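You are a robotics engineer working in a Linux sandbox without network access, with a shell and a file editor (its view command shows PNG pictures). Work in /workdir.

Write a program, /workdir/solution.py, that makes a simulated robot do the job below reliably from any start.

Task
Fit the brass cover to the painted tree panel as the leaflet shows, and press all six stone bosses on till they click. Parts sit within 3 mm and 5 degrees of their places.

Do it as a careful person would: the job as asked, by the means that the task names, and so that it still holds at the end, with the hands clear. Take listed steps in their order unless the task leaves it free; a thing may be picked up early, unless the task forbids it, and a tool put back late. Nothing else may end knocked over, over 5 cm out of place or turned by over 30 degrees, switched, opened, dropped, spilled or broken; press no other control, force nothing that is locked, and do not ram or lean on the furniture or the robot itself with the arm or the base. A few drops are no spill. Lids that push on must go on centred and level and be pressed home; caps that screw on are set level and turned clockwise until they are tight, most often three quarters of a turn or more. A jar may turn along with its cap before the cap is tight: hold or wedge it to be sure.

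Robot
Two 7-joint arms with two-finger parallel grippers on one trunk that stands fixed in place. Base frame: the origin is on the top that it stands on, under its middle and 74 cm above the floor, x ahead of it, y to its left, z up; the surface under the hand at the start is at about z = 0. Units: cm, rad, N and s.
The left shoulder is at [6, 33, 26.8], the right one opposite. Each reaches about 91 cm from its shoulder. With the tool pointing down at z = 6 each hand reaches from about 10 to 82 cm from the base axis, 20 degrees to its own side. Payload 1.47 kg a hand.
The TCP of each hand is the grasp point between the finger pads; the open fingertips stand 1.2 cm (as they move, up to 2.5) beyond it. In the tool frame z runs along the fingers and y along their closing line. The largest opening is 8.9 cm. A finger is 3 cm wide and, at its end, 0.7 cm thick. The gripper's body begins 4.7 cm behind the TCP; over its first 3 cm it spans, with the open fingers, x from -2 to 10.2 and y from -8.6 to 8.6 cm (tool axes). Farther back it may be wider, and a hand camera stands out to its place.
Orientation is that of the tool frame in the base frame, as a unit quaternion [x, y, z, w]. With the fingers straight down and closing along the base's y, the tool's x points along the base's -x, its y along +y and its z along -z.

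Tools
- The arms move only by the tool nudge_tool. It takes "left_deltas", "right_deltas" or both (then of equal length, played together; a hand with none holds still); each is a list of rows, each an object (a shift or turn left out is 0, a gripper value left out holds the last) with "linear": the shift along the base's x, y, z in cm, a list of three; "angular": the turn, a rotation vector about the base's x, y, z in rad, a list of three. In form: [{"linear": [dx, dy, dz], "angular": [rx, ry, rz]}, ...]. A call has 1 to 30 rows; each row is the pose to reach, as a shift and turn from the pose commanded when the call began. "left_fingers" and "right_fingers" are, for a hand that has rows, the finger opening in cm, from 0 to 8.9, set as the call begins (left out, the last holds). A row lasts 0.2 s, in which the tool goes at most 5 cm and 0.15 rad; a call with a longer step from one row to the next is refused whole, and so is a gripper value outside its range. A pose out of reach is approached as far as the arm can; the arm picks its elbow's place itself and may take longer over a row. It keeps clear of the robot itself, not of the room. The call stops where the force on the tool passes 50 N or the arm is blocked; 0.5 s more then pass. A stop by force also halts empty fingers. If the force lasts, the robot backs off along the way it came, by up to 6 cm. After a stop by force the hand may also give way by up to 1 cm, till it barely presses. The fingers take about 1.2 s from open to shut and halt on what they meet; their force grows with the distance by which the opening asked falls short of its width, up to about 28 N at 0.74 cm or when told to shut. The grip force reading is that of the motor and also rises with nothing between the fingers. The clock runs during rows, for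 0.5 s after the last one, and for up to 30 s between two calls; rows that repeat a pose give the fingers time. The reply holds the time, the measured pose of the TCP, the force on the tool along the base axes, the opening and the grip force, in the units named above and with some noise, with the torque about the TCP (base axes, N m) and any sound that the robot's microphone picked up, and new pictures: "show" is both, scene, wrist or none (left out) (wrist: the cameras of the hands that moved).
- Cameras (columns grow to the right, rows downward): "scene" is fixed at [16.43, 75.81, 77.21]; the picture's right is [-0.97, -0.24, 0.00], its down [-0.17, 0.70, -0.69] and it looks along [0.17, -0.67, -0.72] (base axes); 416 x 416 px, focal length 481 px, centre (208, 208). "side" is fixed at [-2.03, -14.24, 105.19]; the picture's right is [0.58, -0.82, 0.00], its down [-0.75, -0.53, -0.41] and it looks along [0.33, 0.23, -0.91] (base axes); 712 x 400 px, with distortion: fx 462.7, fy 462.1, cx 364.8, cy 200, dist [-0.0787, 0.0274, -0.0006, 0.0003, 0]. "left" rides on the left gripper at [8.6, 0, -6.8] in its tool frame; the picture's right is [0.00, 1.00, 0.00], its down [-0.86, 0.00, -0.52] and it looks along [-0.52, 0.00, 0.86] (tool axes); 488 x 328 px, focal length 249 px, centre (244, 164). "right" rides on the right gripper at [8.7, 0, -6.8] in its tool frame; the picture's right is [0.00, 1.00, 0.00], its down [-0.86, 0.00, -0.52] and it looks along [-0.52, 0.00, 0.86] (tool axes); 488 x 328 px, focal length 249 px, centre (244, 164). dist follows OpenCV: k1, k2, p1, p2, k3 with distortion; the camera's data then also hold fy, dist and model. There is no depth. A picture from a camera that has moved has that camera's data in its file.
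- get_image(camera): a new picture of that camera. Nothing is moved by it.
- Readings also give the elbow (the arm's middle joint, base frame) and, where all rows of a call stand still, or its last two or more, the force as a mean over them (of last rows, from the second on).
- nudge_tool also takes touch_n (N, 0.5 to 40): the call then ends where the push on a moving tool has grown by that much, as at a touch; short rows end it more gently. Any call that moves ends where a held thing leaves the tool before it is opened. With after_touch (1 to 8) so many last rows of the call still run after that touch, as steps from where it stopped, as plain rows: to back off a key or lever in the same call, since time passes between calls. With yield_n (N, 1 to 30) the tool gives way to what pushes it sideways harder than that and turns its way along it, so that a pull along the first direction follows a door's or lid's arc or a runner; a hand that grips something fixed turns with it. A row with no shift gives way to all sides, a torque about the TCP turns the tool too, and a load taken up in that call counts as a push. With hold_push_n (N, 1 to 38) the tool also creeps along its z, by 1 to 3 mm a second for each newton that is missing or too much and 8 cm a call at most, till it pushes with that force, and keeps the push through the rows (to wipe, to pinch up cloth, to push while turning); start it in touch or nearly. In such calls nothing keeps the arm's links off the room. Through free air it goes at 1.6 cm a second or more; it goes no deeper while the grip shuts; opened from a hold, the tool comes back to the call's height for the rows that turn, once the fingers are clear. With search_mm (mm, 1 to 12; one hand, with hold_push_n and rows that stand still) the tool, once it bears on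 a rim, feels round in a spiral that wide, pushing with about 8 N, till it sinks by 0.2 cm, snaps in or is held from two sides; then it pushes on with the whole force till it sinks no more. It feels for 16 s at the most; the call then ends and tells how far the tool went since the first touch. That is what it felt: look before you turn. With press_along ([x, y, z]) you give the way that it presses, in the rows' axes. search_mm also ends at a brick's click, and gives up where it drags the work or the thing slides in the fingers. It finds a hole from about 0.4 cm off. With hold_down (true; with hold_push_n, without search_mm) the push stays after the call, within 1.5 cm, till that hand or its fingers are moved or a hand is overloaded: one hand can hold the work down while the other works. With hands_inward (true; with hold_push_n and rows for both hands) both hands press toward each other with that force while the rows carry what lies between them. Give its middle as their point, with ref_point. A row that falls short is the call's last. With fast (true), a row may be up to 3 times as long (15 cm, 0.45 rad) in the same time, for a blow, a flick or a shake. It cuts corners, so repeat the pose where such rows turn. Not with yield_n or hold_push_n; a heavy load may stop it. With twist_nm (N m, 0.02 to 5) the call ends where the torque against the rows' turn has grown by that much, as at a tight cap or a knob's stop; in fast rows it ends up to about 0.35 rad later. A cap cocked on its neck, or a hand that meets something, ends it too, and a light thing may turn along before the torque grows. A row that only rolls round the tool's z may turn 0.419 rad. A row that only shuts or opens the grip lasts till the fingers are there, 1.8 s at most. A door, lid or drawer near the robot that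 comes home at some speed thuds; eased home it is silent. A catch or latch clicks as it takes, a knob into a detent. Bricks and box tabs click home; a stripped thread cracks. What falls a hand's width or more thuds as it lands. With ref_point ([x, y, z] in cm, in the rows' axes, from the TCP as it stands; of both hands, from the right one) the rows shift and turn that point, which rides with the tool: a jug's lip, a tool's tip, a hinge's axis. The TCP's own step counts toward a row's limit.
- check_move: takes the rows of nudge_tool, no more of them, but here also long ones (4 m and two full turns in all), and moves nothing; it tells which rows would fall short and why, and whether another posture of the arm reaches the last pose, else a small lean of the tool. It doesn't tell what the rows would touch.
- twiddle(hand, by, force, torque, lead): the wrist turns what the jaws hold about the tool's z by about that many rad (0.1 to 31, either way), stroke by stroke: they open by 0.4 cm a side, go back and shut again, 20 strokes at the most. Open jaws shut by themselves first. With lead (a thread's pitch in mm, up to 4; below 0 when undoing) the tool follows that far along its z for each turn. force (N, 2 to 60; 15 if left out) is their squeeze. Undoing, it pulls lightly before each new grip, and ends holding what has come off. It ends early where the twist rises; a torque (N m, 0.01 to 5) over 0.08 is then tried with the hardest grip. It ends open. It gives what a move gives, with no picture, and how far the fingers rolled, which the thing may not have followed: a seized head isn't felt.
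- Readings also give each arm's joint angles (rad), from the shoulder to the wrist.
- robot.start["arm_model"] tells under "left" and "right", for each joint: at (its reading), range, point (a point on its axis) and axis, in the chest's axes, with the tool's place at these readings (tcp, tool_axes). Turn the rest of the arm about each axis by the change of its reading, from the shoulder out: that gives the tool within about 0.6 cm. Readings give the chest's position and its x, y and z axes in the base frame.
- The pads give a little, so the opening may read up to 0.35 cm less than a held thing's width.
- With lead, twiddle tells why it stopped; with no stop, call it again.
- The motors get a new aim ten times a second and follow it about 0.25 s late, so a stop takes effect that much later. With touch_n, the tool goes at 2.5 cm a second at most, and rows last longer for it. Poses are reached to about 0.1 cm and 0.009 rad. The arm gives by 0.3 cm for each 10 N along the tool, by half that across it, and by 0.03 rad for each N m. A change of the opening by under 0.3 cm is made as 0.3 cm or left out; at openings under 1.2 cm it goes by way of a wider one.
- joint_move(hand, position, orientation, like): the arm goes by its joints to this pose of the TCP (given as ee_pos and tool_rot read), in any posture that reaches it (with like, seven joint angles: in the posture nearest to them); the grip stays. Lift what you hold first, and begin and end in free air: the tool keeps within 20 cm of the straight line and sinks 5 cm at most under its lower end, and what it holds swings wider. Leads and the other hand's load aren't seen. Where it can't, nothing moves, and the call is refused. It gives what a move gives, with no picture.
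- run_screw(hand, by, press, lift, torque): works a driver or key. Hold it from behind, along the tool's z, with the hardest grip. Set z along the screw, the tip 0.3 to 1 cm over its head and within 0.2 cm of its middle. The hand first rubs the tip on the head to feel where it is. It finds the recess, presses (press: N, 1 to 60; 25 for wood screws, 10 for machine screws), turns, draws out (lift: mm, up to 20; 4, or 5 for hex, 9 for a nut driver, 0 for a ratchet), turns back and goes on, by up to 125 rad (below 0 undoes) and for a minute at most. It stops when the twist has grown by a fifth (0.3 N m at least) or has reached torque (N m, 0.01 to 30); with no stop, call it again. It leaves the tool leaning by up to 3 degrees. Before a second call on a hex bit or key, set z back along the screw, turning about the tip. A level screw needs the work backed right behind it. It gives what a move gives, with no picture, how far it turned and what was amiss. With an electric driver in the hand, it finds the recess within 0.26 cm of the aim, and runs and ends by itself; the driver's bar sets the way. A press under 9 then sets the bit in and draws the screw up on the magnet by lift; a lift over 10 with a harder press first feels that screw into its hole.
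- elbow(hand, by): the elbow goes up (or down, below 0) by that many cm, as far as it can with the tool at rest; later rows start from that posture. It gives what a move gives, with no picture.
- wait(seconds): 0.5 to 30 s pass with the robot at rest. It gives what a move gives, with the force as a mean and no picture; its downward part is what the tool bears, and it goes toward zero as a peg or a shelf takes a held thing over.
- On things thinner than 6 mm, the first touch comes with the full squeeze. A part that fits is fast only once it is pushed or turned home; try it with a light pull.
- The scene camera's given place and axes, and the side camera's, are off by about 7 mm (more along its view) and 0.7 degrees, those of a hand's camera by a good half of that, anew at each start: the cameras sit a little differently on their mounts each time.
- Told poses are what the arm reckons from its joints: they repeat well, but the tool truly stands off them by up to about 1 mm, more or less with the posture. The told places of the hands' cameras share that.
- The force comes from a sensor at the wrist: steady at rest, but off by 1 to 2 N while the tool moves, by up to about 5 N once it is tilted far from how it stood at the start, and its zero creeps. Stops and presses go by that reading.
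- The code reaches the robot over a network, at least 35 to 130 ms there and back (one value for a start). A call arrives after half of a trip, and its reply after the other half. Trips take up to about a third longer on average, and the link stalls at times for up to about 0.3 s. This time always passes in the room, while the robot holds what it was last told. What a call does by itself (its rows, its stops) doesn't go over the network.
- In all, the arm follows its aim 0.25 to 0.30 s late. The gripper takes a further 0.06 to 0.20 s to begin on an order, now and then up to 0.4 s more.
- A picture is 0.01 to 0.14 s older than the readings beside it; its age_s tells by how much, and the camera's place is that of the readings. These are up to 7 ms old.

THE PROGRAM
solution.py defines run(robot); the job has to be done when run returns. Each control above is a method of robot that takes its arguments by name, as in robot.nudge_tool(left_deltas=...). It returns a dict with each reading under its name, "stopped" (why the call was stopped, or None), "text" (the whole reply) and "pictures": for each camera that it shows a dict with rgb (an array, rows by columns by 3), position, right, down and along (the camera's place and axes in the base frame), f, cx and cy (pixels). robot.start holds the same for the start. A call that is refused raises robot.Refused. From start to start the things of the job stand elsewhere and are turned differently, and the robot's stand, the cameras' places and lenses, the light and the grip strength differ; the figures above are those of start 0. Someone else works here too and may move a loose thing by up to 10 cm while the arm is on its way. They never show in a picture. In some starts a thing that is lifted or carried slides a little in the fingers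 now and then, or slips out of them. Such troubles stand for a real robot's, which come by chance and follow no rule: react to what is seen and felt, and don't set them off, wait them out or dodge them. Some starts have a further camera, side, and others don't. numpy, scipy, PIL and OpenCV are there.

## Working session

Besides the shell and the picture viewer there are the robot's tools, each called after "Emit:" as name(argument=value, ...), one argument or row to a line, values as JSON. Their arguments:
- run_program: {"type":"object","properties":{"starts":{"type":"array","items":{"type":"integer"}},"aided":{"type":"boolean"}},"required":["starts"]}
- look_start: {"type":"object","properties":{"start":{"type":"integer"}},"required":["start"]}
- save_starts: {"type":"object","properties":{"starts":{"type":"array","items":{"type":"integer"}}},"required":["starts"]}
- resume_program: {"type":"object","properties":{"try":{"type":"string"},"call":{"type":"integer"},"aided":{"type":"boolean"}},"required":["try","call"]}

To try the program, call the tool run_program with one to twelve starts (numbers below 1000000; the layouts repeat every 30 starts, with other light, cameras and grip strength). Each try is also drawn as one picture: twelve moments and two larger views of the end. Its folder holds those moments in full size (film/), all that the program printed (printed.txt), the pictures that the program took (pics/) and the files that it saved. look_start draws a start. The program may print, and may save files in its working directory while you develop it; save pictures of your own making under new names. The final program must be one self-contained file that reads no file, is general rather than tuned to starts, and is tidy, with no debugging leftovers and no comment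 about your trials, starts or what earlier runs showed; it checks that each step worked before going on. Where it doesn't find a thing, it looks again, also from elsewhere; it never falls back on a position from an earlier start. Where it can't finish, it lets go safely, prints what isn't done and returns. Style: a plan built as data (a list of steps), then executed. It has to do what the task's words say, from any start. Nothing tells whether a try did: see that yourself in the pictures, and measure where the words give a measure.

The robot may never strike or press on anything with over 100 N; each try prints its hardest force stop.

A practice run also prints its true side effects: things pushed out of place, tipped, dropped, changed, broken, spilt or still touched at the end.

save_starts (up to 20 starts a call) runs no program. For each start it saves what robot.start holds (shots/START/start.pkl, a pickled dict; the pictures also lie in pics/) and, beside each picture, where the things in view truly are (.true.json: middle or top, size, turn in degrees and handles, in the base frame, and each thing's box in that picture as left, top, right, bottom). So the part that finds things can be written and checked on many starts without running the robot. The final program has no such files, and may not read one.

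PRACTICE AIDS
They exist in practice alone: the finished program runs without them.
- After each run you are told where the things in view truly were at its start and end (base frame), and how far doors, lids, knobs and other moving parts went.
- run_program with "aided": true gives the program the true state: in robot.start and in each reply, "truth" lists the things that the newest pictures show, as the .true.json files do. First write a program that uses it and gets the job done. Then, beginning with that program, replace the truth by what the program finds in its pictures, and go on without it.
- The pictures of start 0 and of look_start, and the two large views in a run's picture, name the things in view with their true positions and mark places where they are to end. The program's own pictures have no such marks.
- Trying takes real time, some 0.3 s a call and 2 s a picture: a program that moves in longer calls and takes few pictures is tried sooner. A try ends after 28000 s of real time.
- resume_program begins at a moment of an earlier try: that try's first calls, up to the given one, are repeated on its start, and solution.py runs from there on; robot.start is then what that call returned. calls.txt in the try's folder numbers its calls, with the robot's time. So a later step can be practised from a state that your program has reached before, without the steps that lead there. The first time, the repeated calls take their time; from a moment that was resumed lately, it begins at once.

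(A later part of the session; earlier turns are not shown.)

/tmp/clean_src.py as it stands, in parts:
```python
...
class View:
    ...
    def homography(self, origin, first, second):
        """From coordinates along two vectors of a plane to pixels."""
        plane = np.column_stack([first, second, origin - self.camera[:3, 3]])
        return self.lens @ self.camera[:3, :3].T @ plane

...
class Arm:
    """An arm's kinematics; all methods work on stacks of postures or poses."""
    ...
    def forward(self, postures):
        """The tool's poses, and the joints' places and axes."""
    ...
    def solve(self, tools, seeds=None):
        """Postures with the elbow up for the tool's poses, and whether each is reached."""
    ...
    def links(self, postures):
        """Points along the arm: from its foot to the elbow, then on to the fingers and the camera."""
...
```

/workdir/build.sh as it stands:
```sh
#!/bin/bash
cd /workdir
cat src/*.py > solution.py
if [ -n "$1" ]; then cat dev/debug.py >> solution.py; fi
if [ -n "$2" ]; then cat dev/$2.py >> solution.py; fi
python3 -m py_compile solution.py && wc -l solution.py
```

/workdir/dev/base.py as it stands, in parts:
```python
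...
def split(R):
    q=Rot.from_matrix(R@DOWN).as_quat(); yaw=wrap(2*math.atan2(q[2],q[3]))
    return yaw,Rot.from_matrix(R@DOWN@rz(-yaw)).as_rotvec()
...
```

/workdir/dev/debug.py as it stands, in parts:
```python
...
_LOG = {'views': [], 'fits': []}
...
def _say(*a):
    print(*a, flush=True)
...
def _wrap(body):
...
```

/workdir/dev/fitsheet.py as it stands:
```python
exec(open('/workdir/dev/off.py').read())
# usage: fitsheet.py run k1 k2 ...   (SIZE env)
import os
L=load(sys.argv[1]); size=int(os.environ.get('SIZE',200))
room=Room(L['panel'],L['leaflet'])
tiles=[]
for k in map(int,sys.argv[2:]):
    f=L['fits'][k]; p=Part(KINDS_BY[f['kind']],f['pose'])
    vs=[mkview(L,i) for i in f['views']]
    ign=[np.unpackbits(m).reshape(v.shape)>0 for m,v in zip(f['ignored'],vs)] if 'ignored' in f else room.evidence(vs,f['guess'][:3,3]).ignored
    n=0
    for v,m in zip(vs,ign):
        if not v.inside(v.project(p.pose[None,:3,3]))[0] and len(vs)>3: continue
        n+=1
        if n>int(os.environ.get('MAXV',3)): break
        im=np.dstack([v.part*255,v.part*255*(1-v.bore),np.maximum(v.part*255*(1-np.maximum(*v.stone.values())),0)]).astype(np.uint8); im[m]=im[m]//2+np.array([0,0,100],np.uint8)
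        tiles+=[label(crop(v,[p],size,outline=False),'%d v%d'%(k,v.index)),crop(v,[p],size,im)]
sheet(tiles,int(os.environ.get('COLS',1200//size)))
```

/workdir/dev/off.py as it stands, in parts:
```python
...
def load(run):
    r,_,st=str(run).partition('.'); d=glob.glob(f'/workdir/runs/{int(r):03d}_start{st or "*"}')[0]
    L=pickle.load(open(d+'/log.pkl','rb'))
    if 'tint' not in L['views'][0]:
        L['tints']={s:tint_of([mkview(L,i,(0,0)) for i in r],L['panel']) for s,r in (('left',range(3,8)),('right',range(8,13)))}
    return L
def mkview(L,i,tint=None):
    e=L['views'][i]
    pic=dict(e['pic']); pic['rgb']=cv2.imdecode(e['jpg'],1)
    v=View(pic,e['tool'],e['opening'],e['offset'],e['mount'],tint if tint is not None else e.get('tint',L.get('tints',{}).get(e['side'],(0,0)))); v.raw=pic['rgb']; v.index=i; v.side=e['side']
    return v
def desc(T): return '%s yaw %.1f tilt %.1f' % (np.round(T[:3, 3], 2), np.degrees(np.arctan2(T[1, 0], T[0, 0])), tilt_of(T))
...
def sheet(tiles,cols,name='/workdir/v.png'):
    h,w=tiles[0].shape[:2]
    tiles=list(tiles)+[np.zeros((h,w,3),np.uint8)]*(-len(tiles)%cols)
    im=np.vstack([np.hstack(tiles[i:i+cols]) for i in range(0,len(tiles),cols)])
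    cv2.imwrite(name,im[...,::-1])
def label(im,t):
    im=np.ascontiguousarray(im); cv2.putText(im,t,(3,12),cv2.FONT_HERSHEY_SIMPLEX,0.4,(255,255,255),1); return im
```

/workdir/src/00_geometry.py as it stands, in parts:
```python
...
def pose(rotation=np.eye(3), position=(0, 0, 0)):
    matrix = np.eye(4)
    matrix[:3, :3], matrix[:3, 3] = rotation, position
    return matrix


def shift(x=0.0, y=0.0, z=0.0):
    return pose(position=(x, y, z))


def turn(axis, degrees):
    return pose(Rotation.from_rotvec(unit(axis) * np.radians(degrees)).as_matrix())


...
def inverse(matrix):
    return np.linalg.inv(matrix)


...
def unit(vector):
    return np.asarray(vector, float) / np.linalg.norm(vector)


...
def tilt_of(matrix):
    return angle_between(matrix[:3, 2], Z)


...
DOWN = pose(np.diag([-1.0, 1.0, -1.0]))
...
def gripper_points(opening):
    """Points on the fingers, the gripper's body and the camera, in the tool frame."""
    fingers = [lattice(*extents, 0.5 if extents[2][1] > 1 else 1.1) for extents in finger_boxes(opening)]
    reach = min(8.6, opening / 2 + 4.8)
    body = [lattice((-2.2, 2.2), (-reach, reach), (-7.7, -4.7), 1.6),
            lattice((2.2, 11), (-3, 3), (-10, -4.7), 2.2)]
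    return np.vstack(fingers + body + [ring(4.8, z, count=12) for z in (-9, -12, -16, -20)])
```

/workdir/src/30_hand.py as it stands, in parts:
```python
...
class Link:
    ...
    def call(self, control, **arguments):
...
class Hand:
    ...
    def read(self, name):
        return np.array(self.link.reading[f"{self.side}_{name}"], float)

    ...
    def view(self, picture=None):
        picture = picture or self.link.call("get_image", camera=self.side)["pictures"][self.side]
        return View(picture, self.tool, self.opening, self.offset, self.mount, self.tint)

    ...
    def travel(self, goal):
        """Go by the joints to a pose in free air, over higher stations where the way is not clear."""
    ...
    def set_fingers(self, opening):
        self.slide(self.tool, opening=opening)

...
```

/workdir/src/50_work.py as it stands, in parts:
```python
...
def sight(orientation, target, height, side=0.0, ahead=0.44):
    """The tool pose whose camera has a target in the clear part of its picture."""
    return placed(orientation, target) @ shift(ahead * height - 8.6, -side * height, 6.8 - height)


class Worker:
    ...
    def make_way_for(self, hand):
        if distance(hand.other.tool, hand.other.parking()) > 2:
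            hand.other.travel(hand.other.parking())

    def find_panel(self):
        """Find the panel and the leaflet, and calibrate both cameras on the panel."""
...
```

View /workdir/v.png

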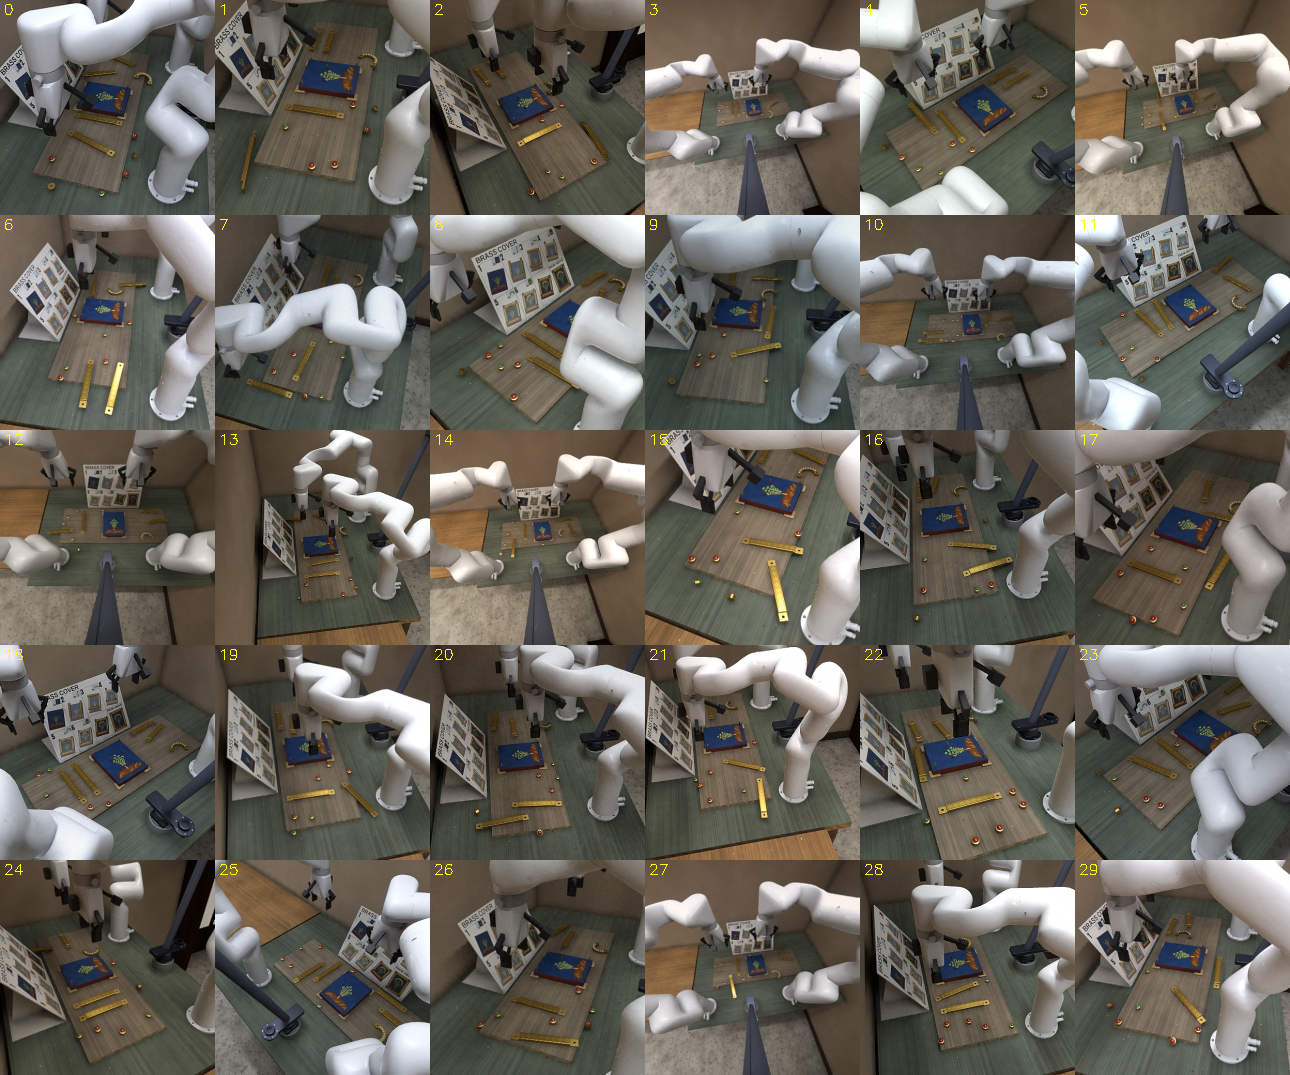

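```bash
cd /workdir && cat > dev/t_grip.py <<'E'

def _go(hand, T, seed=None):
    q, ok = hand.arm.solve(T[None]) if seed is None else hand.arm.solve(T[None], np.array([seed]))
    _say('IK', q, ok)
    told = inverse(hand.offset) @ T
    hand.link.call("joint_move", hand=hand.side, position=told[:3, 3].tolist(), orientation=Rotation.from_matrix(told[:3, :3]).as_quat().tolist(), like=q[0].tolist())
def _body(robot):
    w = Worker(robot); w.find_panel()
    w.make_way_for(w.left)
    R = np.column_stack([-Z, X, -Y])
    w.left.travel(shift(33, 14, 30) @ DOWN @ turn(Z, 90))
    T = pose(R, (33, 0, 22))
    _go(w.left, T)
    cam = sight(turn(Z, 90) @ turn(Y, 31) @ DOWN, (33, 3, 22), 24, ahead=0.6)
    _go(w.right, shift(0, -15, 5) @ cam)
    _go(w.right, cam)
    _LOG['left'] = []
    for o in (8.9, 6, 4.2, 3.2, 2.4, 0):
        w.left.set_fingers(o)
        w.right.view(); _LOG['left'].append((w.left.tool, w.left.opening))
    w.left.set_fingers(3.2)
    _go(w.left, T @ turn(Z, -90))
    w.right.view(); _LOG['left'].append((w.left.tool, w.left.opening))
    r = robot.check_move(right_deltas=[{"linear": [0, 0, -30], "angular": [0, 0, 0]}])
    _say(r)
    r = robot.check_move(right_deltas=[{"linear": [0, -10, 0], "angular": [0, 0, 0]}])
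    _say(r)
run = _wrap(_body)
E
./build.sh dev t_grip
```

```text
1637 solution.py
```

Emit:
run_program(
  starts=[25],
)

```text
start 25: the program ran to its end; ended at 62 s after 46 calls; force stops 0; side effects: none; picture: runs/011_start25/film.png
truly, at the start (base frame, cm): long brass strip middle [34.6, 10.5, 1.8], turned 176.0 degrees; long brass strip middle [26.9, 17.0, 1.8], turned -4.0 degrees; short brass strip middle [43.5, -22.5, 1.8], turned 91.0 degrees; short brass strip middle [35.9, -29.5, 1.8], turned -90.0 degrees; brass arch middle [25.8, -29.0, 1.8], turned -155.0 degrees; red stone boss middle [22.0, 34.2, 2.2], turned -142.0 degrees; red stone boss middle [43.9, 1.8, 2.2], turned -83.0 degrees; red stone boss middle [43.7, 26.6, 2.2], turned 69.0 degrees; red stone boss middle [22.1, 26.8, 2.2], turned 102.0 degrees; green stone boss middle [16.7, -1.5, 2.2], turned -75.0 degrees; green stone boss middle [34.7, 33.3, 2.2], turned -178.0 degrees; painted tree panel middle [30.9, -5.0, 3.5], turned -90.0 degrees; brass cover leaflet middle [56.9, -5.0, 13.3], turned -90.0 degrees; brass cover work board middle [30.9, -5.0, 1.0], turned -90.0 degrees
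truly, at the end (base frame, cm): long brass strip middle [34.6, 10.5, 1.8], turned 176.0 degrees; long brass strip middle [26.9, 17.0, 1.8], turned -4.0 degrees; short brass strip middle [43.5, -22.5, 1.8], turned 91.0 degrees; short brass strip middle [35.9, -29.5, 1.8], turned -90.0 degrees; brass arch middle [25.8, -29.0, 1.8], turned -155.0 degrees; red stone boss middle [22.0, 34.2, 2.2], turned -142.0 degrees; red stone boss middle [43.9, 1.8, 2.2], turned -83.0 degrees; red stone boss middle [43.7, 26.6, 2.2], turned 69.0 degrees; red stone boss middle [22.1, 26.8, 2.2], turned 102.0 degrees; green stone boss middle [16.7, -1.5, 2.2], turned -75.0 degrees; green stone boss middle [34.7, 33.3, 2.2], turned -178.0 degrees; painted tree panel middle [30.9, -5.0, 3.5], turned -90.0 degrees; brass cover work board middle [30.9, -5.0, 1.0], turned -90.0 degrees; brass cover leaflet middle [56.9, -5.0, 13.3], turned -90.0 degrees
```

```bash
cd /workdir && tail -n 22 runs/011_start25/printed.txt | cut -c1-600 | grep -v '^ *$'; cat > /tmp/g.py <<'E'
exec(open('/workdir/dev/off.py').read())
L=load('11'); n=len(L['left']); tiles=[]
for k,(T,o) in enumerate(L['left']):
    if k==1: continue
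    v=mkview(L,len(L['views'])-n+k)
    S=20; first=T[:3,1] if k<n-1 else T[:3,0]
    # image col = y from -10..10, row = z from 4..-18
    H=v.homography(T[:3,3]-10*first+4*T[:3,2],first/S,-T[:3,2]/S)
    im=cv2.warpPerspective(v.raw,H,(20*S,22*S),flags=cv2.INTER_CUBIC|cv2.WARP_INVERSE_MAP)
    im=np.ascontiguousarray((255*(im/255.)**0.55).astype(np.uint8))
    for a in range(0,21,2):
        for b in range(0,23,2): cv2.circle(im,(a*S,b*S),1,(255,0,0),-1)
    pts=gripper_points(round(o,1))
    for p in pts[:, [1 if k<n-1 else 0,2]]: im[np.clip(int((4-p[1])*S),0,22*S-1),np.clip(int((p[0]+10)*S),0,20*S-1)]=(0,255,255)
    tiles.append(label(im,'%.1f'%o))
sheet(tiles,3)
E
python3 /tmp/g.py
```

```text
ROOM panel [30.9  -5.04  0.  ] yaw -0.4 tilt 0.0 leaflet [47.69 -4.76  0.  ] yaw -0.5 tilt 0.0
   .25 t36 joint r  -> [35.29, -43.63, 42.02] F[0.2, 0.3, -0.1] w8.90 
   .26 t39 joint l  -> [32.95, 14.02, 29.96] F[-0.1, -0.1, 0.0] w8.90 
IK [[ 0.38 -0.06 -0.04  2.75  1.87  1.42  0.43]] [ True]
   .27 t42 joint l  -> [32.97, 0.06, 21.92] F[-0.8, -0.5, 0.0] w8.90 
IK [[ 0.98  0.05 -0.    1.36 -0.35  2.16  2.42]] [ True]
   .28 t46 joint r  -> [33.04, -8.16, 44.73] F[-0.1, -0.1, 0.0] w8.90 
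IK [[ 1.15  0.63 -0.07  0.67 -0.28  2.31  2.52]] [ True]
   .29 t47 joint r  -> [33.01, 6.79, 39.69] F[-0.2, -0.1, -0.3] w8.90 
   .30 t48 nudge l {'left_fingers': 8.9} -> [32.94, 0.02, 21.97] F[-0.5, -0.4, 0.1] w8.90 
   .32 t49 nudge l {'left_fingers': 6.0} -> [32.94, 0.02, 21.96] F[-0.5, -0.4, 0.2] w6.02 
   .34 t50 nudge l {'left_fingers': 4.2} -> [32.94, 0.02, 21.96] F[-0.4, -0.3, 0.0] w4.19 
   .36 t51 nudge l {'left_fingers': 3.2} -> [32.94, 0.02, 21.95] F[-0.9, -0.4, 0.0] w3.20 
   .38 t53 nudge l {'left_fingers': 2.4} -> [32.94, 0.02, 21.95] F[-0.5, -0.4, 0.1] w2.40 
   .40 t54 nudge l {'left_fingers': 0.0} -> [32.94, 0.02, 21.94] F[-0.6, -0.4, 0.1] w0.00 
   .42 t55 nudge l {'left_fingers': 3.2} -> [32.94, 0.02, 21.94] F[-0.7, -0.5, 0.0] w3.20 
IK [[ 0.43 -0.07 -0.09  2.76  1.87  1.41 -2.93]] [False]
   .43 t62 joint l  -> [33.01, 0.03, 21.97] F[-0.5, -0.2, -0.2] w3.20 
{'stopped': None, 'text': 'right hand would fall short: row 1 (row 1: the arm would meet the other arm; short by 9.3 cm and 0.0 rad; no clear posture reaches the last pose from here; it does with the tool turned by [0.0, -0.454, 0.262] rad about the base axes)', 'right hand would fall short': 'row 1 (row 1: the arm would meet the other arm; short by 9.3 cm and 0.0 rad; no clear posture reaches the last pose from here; it does with the tool turned by [0.0, -0.454, 0.262] rad about the base axes)', 'pictures': {}}
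{'stopped': None, 'text': 'every row is in reach', 'every row is in reach': '', 'pictures': {}}
real 43 s, cpu 2 s
```

View /workdir/v.png

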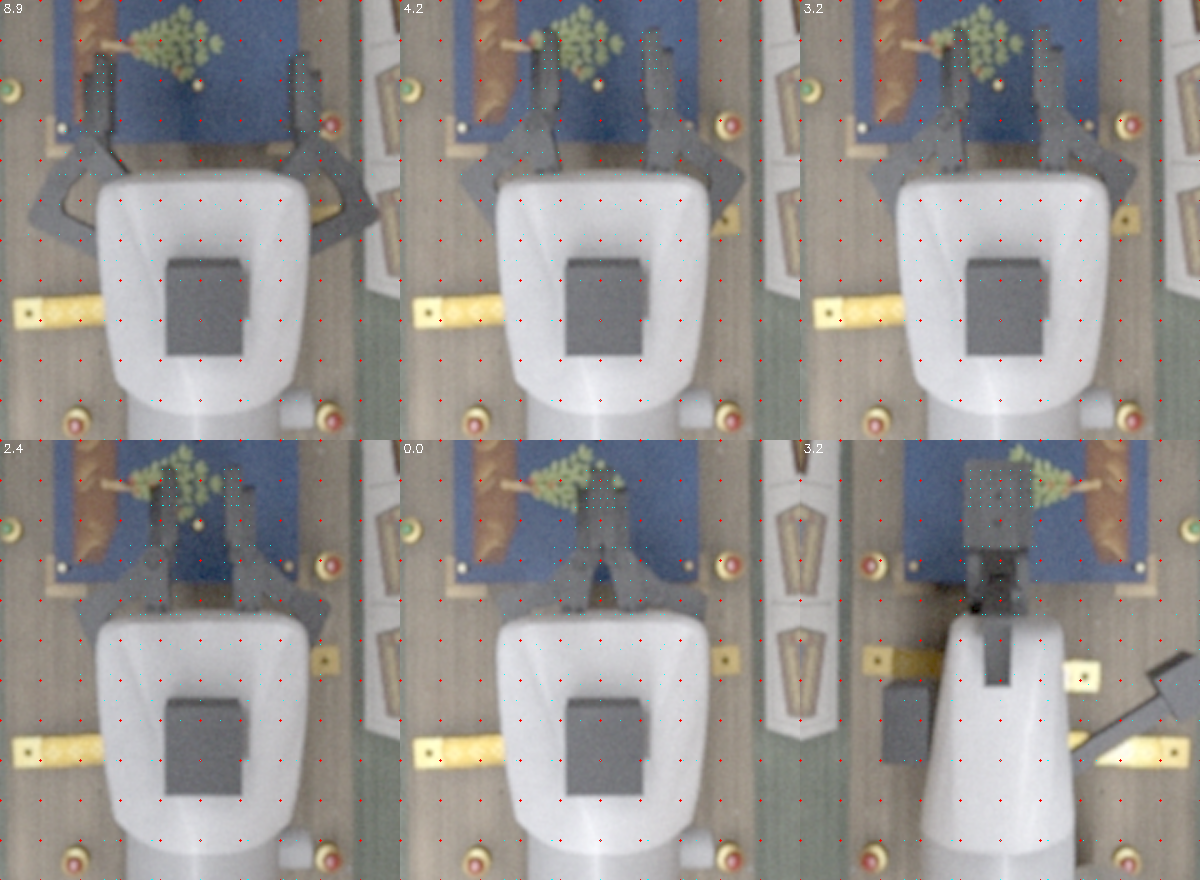

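```bash
cd /workdir
for s in 0 2 15 11; do echo "== $s"; grep -B7 -E "SETBACK.*(slipped|left the tool|did not close|no longer)" runs/010_start$s/printed.txt | cut -c1-170 | grep -v -E "REC#|^--"; done
```

```text
== 0
PICK right short brass strip tool [ 35.33 -30.48   4.03] yaw -22.9 tilt 180.0 held [0.   0.   2.23] yaw -180.0 tilt 180.0 open 4.2 cost 1.0
   .90 t141 joint r  -> [35.34, -30.56, 10.24] F[-0.2, 0.2, -0.2] w8.88 
 JUDGE#20 short brass strip [37] misfit 0.012 gain 1.02
   .92 t143 nudge r {'right_fingers': 4.2} -> [35.3, -30.52, 6.53] F[-0.2, 0.1, -0.1] w4.17 
   .93 t145 nudge r {'touch_n': 6} -> [35.36, -30.5, 4.0] F[0.1, 0.1, 0.1] w4.17 
   .94 t147 nudge r {'right_fingers': 0.0} -> [35.36, -30.5, 4.0] F[0.0, 0.1, -0.1] w2.40 
   .95 t148 nudge r  -> [35.36, -30.48, 9.7] F[0.1, 0.4, -0.2] w0.00 stopped in row 6 (right hand): the held thing left the tool; the comma
SETBACK the short brass strip slipped out of the fingers
 JUDGE#31 short brass strip [49] misfit 0.021 gain 1.03
   .125 t194 nudge r {'right_fingers': 4.2} -> [42.93, -16.89, 6.56] F[-0.1, 0.4, -0.4] w4.17 
   .126 t196 nudge r {'touch_n': 6} -> [42.92, -16.87, 3.99] F[-0.1, 0.2, -0.3] w4.17 
   .127 t198 nudge r {'right_fingers': 0.0} -> [42.92, -16.87, 4.0] F[0.0, 0.0, -0.2] w2.40 
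   .128 t199 nudge r  -> [42.9, -16.85, 10.86] F[-0.1, 0.2, -0.8] w2.40 
 FIT#32 short brass strip [50] [ 42.82 -16.83   8.64] yaw 24.1 tilt 0.5 moved [-0.08  0.03 -0.02] [-0.  -0.3 -0.1] misfit 0.017 gain 0.95
   .130 t201 joint r  -> [44.01, -11.47, 11.17] F[-1.4, 2.6, -0.5] w0.00 stopped (right hand): the held thing left the tool; the commanded pose
SETBACK the right hand was stopped on its way: stopped (right hand): the held thing left the tool; the commanded pose is now the measured one
PICK left red stone boss tool [36.79 15.15  4.13] yaw -141.5 tilt 170.0 held [-1.    0.    2.03] yaw -0.8 tilt 100.6 open 4.1 cost 1.9
   .336 t515 joint l  -> [36.85, 15.11, 9.8] F[0.7, -0.3, -0.2] w8.88 
 JUDGE#73 red stone boss [115] misfit 0.031 gain 1.31
   .338 t517 nudge l {'left_fingers': 4.1} -> [36.71, 15.13, 6.63] F[0.5, -0.4, -0.2] w4.08 
   .339 t519 nudge l {'touch_n': 6} -> [36.89, 15.17, 4.19] F[0.4, -0.3, -0.3] w4.08 
   .340 t520 nudge l {'left_fingers': 0.0} -> [36.8, 15.19, 4.17] F[0.3, -0.4, -0.5] w2.28 
   .341 t522 nudge l  -> [36.78, 15.12, 11.06] F[0.4, -0.5, -0.5] w0.00 stopped in row 6 (left hand): the held thing left the tool; the comman
SETBACK the red stone boss slipped out of the fingers
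== 2
PICK left long brass strip tool [39.73  6.98  4.03] yaw 0.1 tilt 180.0 held [-1.8  -0.    2.23] yaw 0.0 tilt 180.0 open 4.2 cost 0.4
   .46 t74 joint l  -> [39.67, 6.99, 10.21] F[0.5, -0.2, 0.0] w8.88 
 JUDGE#11 long brass strip [23] misfit 0.012 gain 0.99
   .48 t76 nudge l {'left_fingers': 4.2} -> [39.75, 6.97, 6.54] F[0.3, -0.4, -0.1] w4.15 
   .49 t78 nudge l {'touch_n': 6} -> [39.72, 6.95, 4.02] F[0.4, -0.5, -0.2] w4.15 
   .50 t79 nudge l {'left_fingers': 0.0} -> [39.74, 6.95, 4.04] F[0.9, -0.4, 0.3] w2.40 
   .51 t81 nudge l  -> [39.75, 6.95, 9.22] F[0.0, -0.5, -0.6] w0.00 stopped in row 5 (left hand): the held thing left the tool; the comman
SETBACK the long brass strip slipped out of the fingers
== 15
PICK left long brass strip tool [29.57 13.42  4.03] yaw 8.3 tilt 180.0 held [-1.8  -0.    2.23] yaw -0.0 tilt 180.0 open 4.2 cost 1.2
   .46 t76 joint l  -> [29.61, 13.44, 10.2] F[-0.2, 0.0, 0.5] w8.88 
 JUDGE#12 long brass strip [23] misfit 0.008 gain 0.99
   .48 t78 nudge l {'left_fingers': 4.2} -> [29.55, 13.51, 6.54] F[-0.1, 0.0, 0.2] w4.16 
   .49 t80 nudge l {'touch_n': 6} -> [29.62, 13.34, 4.05] F[-0.2, 0.0, 0.3] w4.16 
   .50 t82 nudge l {'left_fingers': 0.0} -> [29.62, 13.34, 4.06] F[-0.1, 0.1, 0.1] w2.40 
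   .51 t84 nudge l  -> [29.55, 13.36, 9.13] F[-0.3, 0.0, 0.2] w0.00 stopped in row 5 (left hand): the held thing left the tool; the comman
SETBACK the long brass strip slipped out of the fingers
PICK right short brass strip tool [ 46.81 -34.74   4.03] yaw -90.1 tilt 180.0 held [0.   0.   2.23] yaw 180.0 tilt 180.0 open 4.2 cost 0.5
   .143 t247 joint r  -> [46.95, -34.61, 10.24] F[0.2, 0.0, -0.3] w8.88 
 JUDGE#37 short brass strip [54] misfit 0.018 gain 1.03
   .145 t249 nudge r {'right_fingers': 4.2} -> [46.9, -34.61, 6.51] F[0.5, 0.0, -0.2] w4.20 
   .146 t251 nudge r {'touch_n': 6} -> [46.89, -34.58, 4.09] F[0.3, -0.1, -0.1] w4.20 
   .147 t253 nudge r {'right_fingers': 0.0} -> [46.91, -34.56, 4.08] F[0.6, 0.0, 0.0] w0.00 
SETBACK the fingers did not close on the short brass strip
== 11
   .85 t130 joint l  -> [35.09, 43.58, 42.01] F[-0.2, -0.6, 0.2] w3.20 
   .86 t133 joint r  -> [40.64, -37.3, 19.05] F[-0.2, -0.3, 0.2] w8.88 
   .88 t134 joint r  -> [30.97, -52.87, 19.0] F[-0.1, -0.3, 0.4] w8.88 
PICK right short brass strip tool [ 33.44 -43.61   4.03] yaw 13.3 tilt 180.0 held [0.   0.   2.23] yaw -0.0 tilt 180.0 open 4.2 cost 1.0
   .90 t137 joint r  -> [33.42, -43.54, 10.26] F[-0.1, -0.4, 0.0] w8.88 
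 JUDGE#20 short brass strip [37] misfit 0.960 gain -0.98
SETBACK the short brass strip is no longer where it was
```

```bash
cd /workdir && python3 - <<'E'
import re,glob,numpy as np
for f in sorted(glob.glob('runs/010_*/printed.txt')):
    out=[];kind=None;first=False
    for l in open(f):
        if l.startswith('STEP'): kind=''.join(w[0] for w in l.split()[1:-1][-2:])
        if l.startswith(' PANEL'): first=True
        m=re.match(r'DEPTH \[(.*?)\]',l)
        if m and first:
            out.append('%s:%.2f'%(kind,float(m.group(1).split()[2]))); first=False
        if 'heard: snap' in l:
            out[-1]+='!'
        if l.startswith(' FIT'):
            m=re.search(r'moved \[(.*?)\] \[(.*?)\] misfit (\S+)',l); d=np.array(m.group(1).split(),float); r=np.array(m.group(2).split(),float)
            if np.abs(d).max()>0.3 or np.abs(r).max()>2 or 1>float(m.group(3))>0.2: out.append('<%s %s %s %s>'%(l.split()[0],d,r[2],m.group(3)))
    print(f.split('/')[1][9:],' '.join(out))
E
grep -B5 "heard: snap" runs/010_start13/printed.txt | grep nudge | cut -c1-110 | tail -12
```

```text
0 ls:0.07 ls:-0.00 ss:0.54 ss:0.59 rb:0.16! <FIT#60 [ 0.01 -0.12  0.01] 0.0 0.381> rb:0.15! rb:0.16!
1 <FIT#14 [ 0.39  0.05 -0.02] -0.4 0.015> ls:-0.01 ls:0.08 ss:0.44 ss:0.00 rb:0.17! rb:0.13!
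11 ls:-0.05 ls:-0.05 ss:0.49 ss:0.02 rb:0.16! rb:0.16! rb:0.15! <FIT#54 [ 0.91 -0.24 -0.01] -0.0 0.173> <FIT#58 [-0.72 -0.31 -0.04] -0.0 0.039> rb:0.15! a:-0.03 gb:0.15! gb:0.14!
12 ls:0.03
13 ls:-0.01 ls:-0.02 ss:0.48 ss:0.00 rb:0.17! rb:0.16! rb:0.13! rb:0.15! a:-0.02 gb:0.14! <FIT#72 [0.12 0.13 0.01] -0.0 0.273> gb:0.15!
14 ls:1.83 ls:-0.00 ss:0.00 ss:0.61 rb:0.18! rb:0.16! rb:0.16!
15 ls:-0.04 <FIT#30 [ 0.92  0.02 -0.03] 0.3 0.010> <FIT#31 [-0.94  0.05  0.  ] 0.6 0.001> ls:-0.03 ss:0.48 ss:0.55 rb:0.12! rb:0.15! rb:-0.01! <FIT#69 [-0.09 -0.06  0.03] -0.0 0.223>
16 ls:-0.08 ls:-0.04 ss:-0.04 ss:-0.00 rb:0.12! <FIT#33 [-0.01  0.02  0.02] -0.0 0.236> rb:0.15! rb:0.13! rb:0.17! a:-0.03 gb:0.15! gb:0.18!
2 ls:-0.03
20 ls:-0.01 ls:0.01 ss:0.53 ss:0.61 rb:0.16! rb:0.16! rb:0.14!
22 
23 ls:0.01 <FIT#18 [0.44 0.1  0.  ] 0.9 0.023> ls:-0.02 <FIT#22 [ 0.53 -0.05 -0.02] -0.3 0.007> ss:0.27 ss:0.54 rb:0.15! rb:0.18! rb:0.13! rb:0.22! a:-0.01 gb:0.14! gb:0.14!
   .287 t440 nudge r  -> [27.1, -11.97, 9.69] F[-0.4, -0.4, 0.2] w0.00 
   .288 t442 nudge r  -> [27.2, -11.77, 9.22] F[-1.8, -1.9, 9.8] w0.00 
   .289 t444 nudge r  -> [27.16, -11.8, 9.07] F[-5.8, -6.7, 22.4] w0.00 heard: snap
   .383 t571 nudge l  -> [37.72, -1.32, 10.35] F[-0.3, 0.1, -0.2] w2.67 
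   .384 t572 nudge l {'left_fingers': 0.0} -> [37.74, -1.34, 10.33] F[-0.2, 0.3, 0.0] w0.00 
   .385 t573 nudge l  -> [37.79, -1.28, 9.71] F[-0.4, 0.1, 0.0] w0.00 
   .386 t575 nudge l  -> [37.83, -1.4, 9.23] F[-0.9, 2.1, 7.1] w0.00 
   .387 t577 nudge l  -> [37.91, -1.4, 9.1] F[-3.7, 4.9, 18.4] w0.00 heard: snap
   .457 t673 nudge l  -> [37.88, -8.52, 9.74] F[0.4, 0.3, -0.1] w0.00 
   .458 t675 nudge l  -> [37.92, -8.58, 9.25] F[-0.4, 1.1, 6.2] w0.00 
   .459 t676 nudge l  -> [37.96, -8.72, 9.17] F[-2.5, 4.0, 16.3] w0.00 
   .460 t678 nudge l  -> [37.95, -8.69, 9.12] F[-7.1, 9.8, 29.5] w0.00 heard: snap
```

```bash
cd /workdir; grep -A16 "FIT#30" runs/010_start15/printed.txt | cut -c1-170 | head -14; grep -E "FIT#5[3-9]|PICK.*red|REC#5[2-9]|FREE" runs/010_start11/printed.txt | cut -c1-170 | tail -14; SIZE=200 COLS=6 python3 dev/fitsheet.py 10.15 30 31; cp v.png /tmp/v1.png; SIZE=200 COLS=6 python3 dev/fitsheet.py 10.11 53 54 57 58 59; python3 -c "
import cv2,numpy as np
cv2.imwrite('/workdir/v.png',np.vstack([cv2.imread('/tmp/v1.png'),cv2.imread('/workdir/v.png')]))"
```

```text
 FIT#30 long brass strip [43] [20.71 28.46  8.94] yaw 120.1 tilt 10.0 moved [ 0.92  0.02 -0.03] [-0.  -0.7  0.3] misfit 0.010 gain 0.79
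 FREE ('[33.23 16.57  4.15] yaw 60.0 tilt 170.0', '[33.5  17.    1.89] yaw -119.7 tilt 0.5') 1.8
   .108 t189 joint r  -> [33.15, 16.6, 10.13] F[-0.1, 0.3, -0.8] w2.52 
 FIT#31 long brass strip [44] [34.05 17.74  7.87] yaw -119.3 tilt 0.6 moved [-0.94  0.05  0.  ] [0.  0.1 0.6] misfit 0.001 gain 0.78
   .110 t191 nudge r  -> [33.1, 16.73, 5.44] F[0.1, 0.0, -0.6] w2.52 
   .111 t193 nudge r {'touch_n': 3} -> [33.04, 16.59, 4.12] F[0.6, 0.3, 0.4] w2.48 
   .112 t195 nudge r {'right_fingers': 3.2} -> [33.03, 16.59, 4.12] F[0.1, 0.1, -0.1] w3.16 
   .113 t197 nudge r  -> [33.31, 17.02, 6.57] F[0.2, 0.1, -0.1] w3.16 
   .114 t198 nudge r  -> [33.29, 16.97, 11.6] F[0.1, 0.2, -0.2] w3.16 
   .115 t201 joint r  -> [35.24, -43.52, 42.04] F[0.2, -0.2, -0.1] w3.16 
   .116 t202 joint l  -> [33.7, 26.39, 19.04] F[0.0, -0.3, -0.2] w8.88 
   .118 t205 joint l  -> [38.39, 8.93, 19.06] F[-0.4, 0.2, -0.1] w8.88 
 REC#32 long brass strip [45, 46] [33.89 17.75  1.8 ] yaw -119.6 tilt 0.0 misfit 0.011 gain 1.19 [(0.997), (0.956), (0.716), (0.692), (0.846), (0.85), (0.614), (0.633), '
PICK left long brass strip tool [34.78 19.32  4.03] yaw 60.4 tilt 180.0 held [-1.8  -0.    2.23] yaw 180.0 tilt 180.0 open 4.2 cost 1.2
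 REC#56 red stone boss [96, 97, 98] [28.87 11.62  2.25] yaw -35.3 tilt 135.8 misfit 0.010 gain 1.30 [(0.542), (0.529)] 0.8s
 FREE ('[29.56 10.03  4.32] yaw 120.0 tilt 150.0', '[29.   11.    2.39] yaw 39.4 tilt 85.8') 21.3
PICK right red stone boss tool [28.57 12.32  4.35] yaw 112.9 tilt 160.0 held [ 0.   -0.    2.23] yaw 134.4 tilt 64.2 open 4.1 cost 3.1
 FIT#58 red stone boss [100] [28.68 12.11  9.67] yaw -35.3 tilt 135.7 moved [-0.72 -0.31 -0.04] [-0.  0. -0.] misfit 0.039 gain 0.63
 FREE ('[29.11 10.41  4.13] yaw 100.0 tilt 170.0', '[29.   11.    2.64] yaw -21.5 tilt 105.8') 23.8
 FIT#59 red stone boss [101] [29.02 10.91  8.48] yaw -21.9 tilt 106.0 moved [ 0.14  0.02 -0.02] [-0.  0.  0.] misfit 0.020 gain 1.05
 FREE ('[28.12  7.97  3.84] yaw 60.0 tilt 115.5', '[29.    9.5   1.89] yaw 63.1 tilt 0.0') 3.4
PICK left red stone boss tool [28.67 12.03  4.16] yaw 99.8 tilt 160.0 held [-1.    0.    2.43] yaw -7.2 tilt 115.5 open 4.1 cost 4.3
 FREE ('[28.18  9.64  3.85] yaw 60.0 tilt 115.5', '[29.   11.    1.85] yaw 63.1 tilt 0.0') 3.3
PICK left red stone boss tool [29.03 11.05  4.08] yaw -42.2 tilt 180.0 held [0.   0.   2.23] yaw -105.0 tilt 180.0 open 4.1 cost 0.7
 FREE ('[38.38 16.16  4.29] yaw -120.0 tilt 160.0', '[38.   15.5   2.18] yaw 145.4 tilt 91.5') 22.7
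 FREE ('[39.17 13.52  4.23] yaw 60.0 tilt 165.0', '[39.5  14.    2.21] yaw -49.0 tilt 96.5') 23.1
 FREE ('[39.22 12.41  3.88] yaw 80.0 tilt 115.0', '[39.5  14.    2.03] yaw 79.4 tilt 11.8') 5.2
 FREE ('[39.22 12.45  3.85] yaw 80.0 tilt 115.0', '[39.5  14.    2.03] yaw 79.4 tilt 11.8') 5.3
```

View /workdir/v.png

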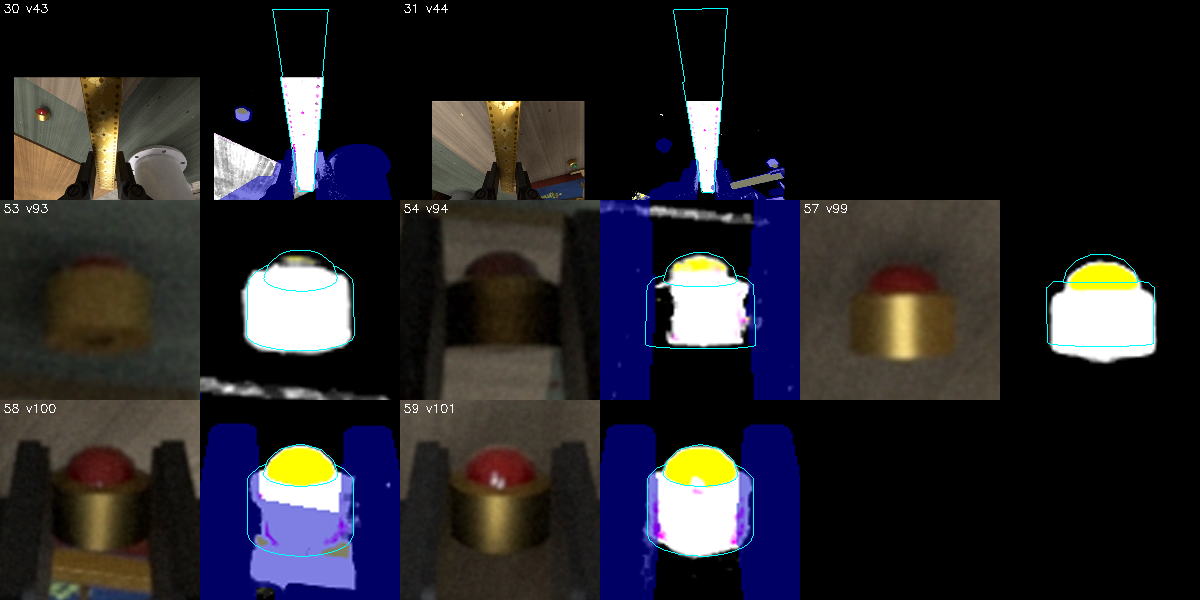

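```bash
cd /workdir && cat > /tmp/j.py <<'E'
exec(open('/workdir/dev/off.py').read())
import re
st=pickle.load(open('shots/0/start.pkl','rb'))
arms={s:Arm(st,s) for s in ('left','right')}
def parse(txt):
    m=re.search(r'\[(.*?)\] yaw (\S+) tilt ([\d.]+)',txt); return np.array(m.group(1).split(),float),float(m.group(2)),float(m.group(3))
def tool(p,yaw,tilt,sign=1): return shift(*p)@turn(Z,yaw+180)@DOWN@turn(Y,sign*(180-tilt))
def leg(side,a,b):
    arm=arms[side]; q,ok=arm.solve(np.array([a,b])); print('  q',q[0],q[1],ok)
    P=arm.forward(np.linspace(q[0],q[1],30))[0][:,:3,3]
    d=unit(P[-1]-P[0]); off=(P-P[0])-np.outer(np.clip((P-P[0])@d,0,np.linalg.norm(P[-1]-P[0])),d)
    print('  dev %.1f sink %.1f'%(np.linalg.norm(off,axis=1).max(),min(P[0,2],P[-1,2])-P[:,2].min()))
    return q
for run,i,p,yaw,tilt in (('10.14',89,(36.38,18.12,9.67),-140.1,109.6),('10.15',105,(34.68,15.21,9.81),80,114.4)):
    L=load(run); print(run,desc(tool(p,yaw,tilt))); leg('left',L['views'][i]['tool'],tool(p,yaw,tilt))
print('accepted ones')
for run in ('10.11','10.13','10.16','10.23','9.25'):
    L=load(run)
    for i,e in enumerate(L['views']):
        if tilt_of(e['tool'])<125: print(run,i,e['side'],desc(e['tool'])); leg(e['side'],L['views'][i-1]['tool'],e['tool'])
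park=shift(6,33,42)@turn(Z,20)@shift(31)@turn(Z,180)@DOWN
ql=arms['left'].solve(park[None])[0]; print('park',ql)
for p,yaw,tilt in (((18.91,32.63,10.2),-12.9,170.1),((25.35,35.56,10.2),92.8,180),((17.43,34.15,13.48),0,180)):
  for sg in (1,-1):
    q=arms['right'].solve(tool(p,yaw,tilt,sg)[None])[0]
    D=np.linalg.norm(arms['right'].links(q)[0][:,None]-arms['left'].links(ql)[0],axis=-1); print(p,sg,q,D.min().round(1),np.unravel_index(D.argmin(),D.shape))
E
python3 /tmp/j.py
```

```text
10.14 [36.38 18.12  9.67] yaw -140.1 tilt 109.6
  q [ 0.35 -0.25 -0.07  2.68  0.45  0.84  1.04] [-0.09  0.54  0.09  2.03  0.62  1.66 -2.76] [ True  True]
  dev 1.2 sink 0.5
10.15 [34.68 15.21  9.81] yaw 80.0 tilt 114.4
  q [ 0.13 -0.44  0.09  2.83 -0.38  0.89 -1.01] [ 1.1   0.46 -0.08  2.1  -0.63  1.58  2.75] [ True  True]
  dev 0.9 sink 0.0
accepted ones
10.11 95 right [32.05 12.54 11.24] yaw -179.6 tilt 119.9
  q [ 1.26  0.5   0.05  1.72  0.17  0.99 -2.03] [ 0.64  0.96  0.17  1.16  0.56  1.82 -2.43] [ True  True]
  dev 2.2 sink 1.9
10.11 107 left [28.17  9.61  9.84] yaw 60.1 tilt 115.4
  q [ 0.81 -0.53 -0.17  2.98  0.34  0.45  2.1 ] [ 1.39  0.38 -0.07  2.22 -0.67  1.52  2.75] [ True  True]
  dev 5.8 sink 2.7
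10.11 143 left [39.21 12.45  9.79] yaw 80.2 tilt 114.8
  q [ 0.42 -0.06 -0.01  2.48  0.26  0.76  1.27] [ 1.07  0.57 -0.11  1.91 -0.65  1.61  2.67] [ True  True]
  dev 4.3 sink 2.6
10.13 127 left [26.99  8.8  10.3 ] yaw -140.1 tilt 124.7
  q [ 1.07 -0.41 -0.05  2.79  0.19  0.85 -2.12] [ 0.31  0.13  0.03  2.47  0.82  1.29 -2.66] [ True  True]
  dev 1.9 sink 0.5
10.13 133 left [27.19  8.98  9.89] yaw -140.1 tilt 115.0
  q [ 0.99 -0.31  0.05  2.72 -0.23  0.76 -1.26] [ 0.2   0.27  0.06  2.4   0.84  1.42 -2.75] [ True  True]
  dev 5.9 sink 2.5
10.16 62 left [37.41 21.58  9.66] yaw -119.7 tilt 109.4
  q [-0.1  -0.15  0.06  2.63 -0.57  0.58 -1.56] [-0.29  0.44  0.09  2.21  0.76  1.55 -2.76] [ True  True]
  dev 8.3 sink 4.5
10.16 76 right [21.57 10.03 10.4 ] yaw -160.3 tilt 114.9
  q [ 1.4  -0.49 -0.18  2.93  0.45  0.52 -0.89] [ 0.84  0.89  0.13  1.33  0.49  1.91 -2.61] [ True  True]
  dev 2.8 sink 0.0
10.16 90 left [27.1   8.82  9.92] yaw -139.5 tilt 115.0
  q [ 1.11 -0.53  0.07  2.9  -0.2   0.76 -1.51] [ 0.21  0.27  0.06  2.4   0.85  1.42 -2.74] [ True  True]
  dev 4.6 sink 1.8
10.23 62 left [36.34 18.09  9.72] yaw -139.7 tilt 111.2
  q [-0.32 -0.38  0.14  2.84 -0.49  0.62 -1.52] [-0.09  0.52  0.09  2.05  0.61  1.64 -2.76] [ True  True]
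  dev 3.6 sink 2.5
10.23 114 left [40.32 13.74  9.98] yaw -120.1 tilt 115.1
  q [ 0.66 -0.01  0.    2.41 -0.22  0.83 -0.96] [-0.09  0.41  0.11  2.19  0.9   1.41 -2.64] [ True  True]
  dev 5.6 sink 3.0
9.25 119 left [35.75  9.18 10.17] yaw -119.8 tilt 115.0
  q [ 0.75 -0.07  0.    2.5  -0.07  0.68 -0.74] [ 0.06  0.31  0.09  2.34  1.02  1.34 -2.66] [ True  True]
  dev 5.1 sink 3.2
9.25 125 left [35.73  9.28  9.99] yaw -120.1 tilt 114.9
  q [ 0.8  -0.05  0.01  2.46 -0.24  0.79 -1.16] [ 0.05  0.31  0.09  2.35  1.02  1.33 -2.67] [ True  True]
  dev 6.2 sink 3.1
park [[-0.35 -0.51  0.    1.96  0.    1.69  0.  ]]
(18.91, 32.63, 10.2) 1 [[ 1.47  0.84 -0.06  1.18 -0.14  1.14  1.71]] 10.1 (np.int64(13), np.int64(3))
(18.91, 32.63, 10.2) -1 [[1.29 0.83 0.06 1.2  0.14 1.12 1.49]] 13.6 (np.int64(16), np.int64(1))
(25.35, 35.56, 10.2) 1 [[ 1.3   1.1   0.    0.71  0.    1.33 -0.32]] 17.3 (np.int64(12), np.int64(16))
(25.35, 35.56, 10.2) -1 [[ 1.3   1.1   0.    0.71  0.    1.33 -0.32]] 17.3 (np.int64(12), np.int64(16))
(17.43, 34.15, 13.48) 1 [[1.4  0.86 0.   1.05 0.   1.24 1.4 ]] 11.9 (np.int64(16), np.int64(2))
(17.43, 34.15, 13.48) -1 [[1.4  0.86 0.   1.05 0.   1.24 1.4 ]] 11.9 (np.int64(16), np.int64(2))
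```

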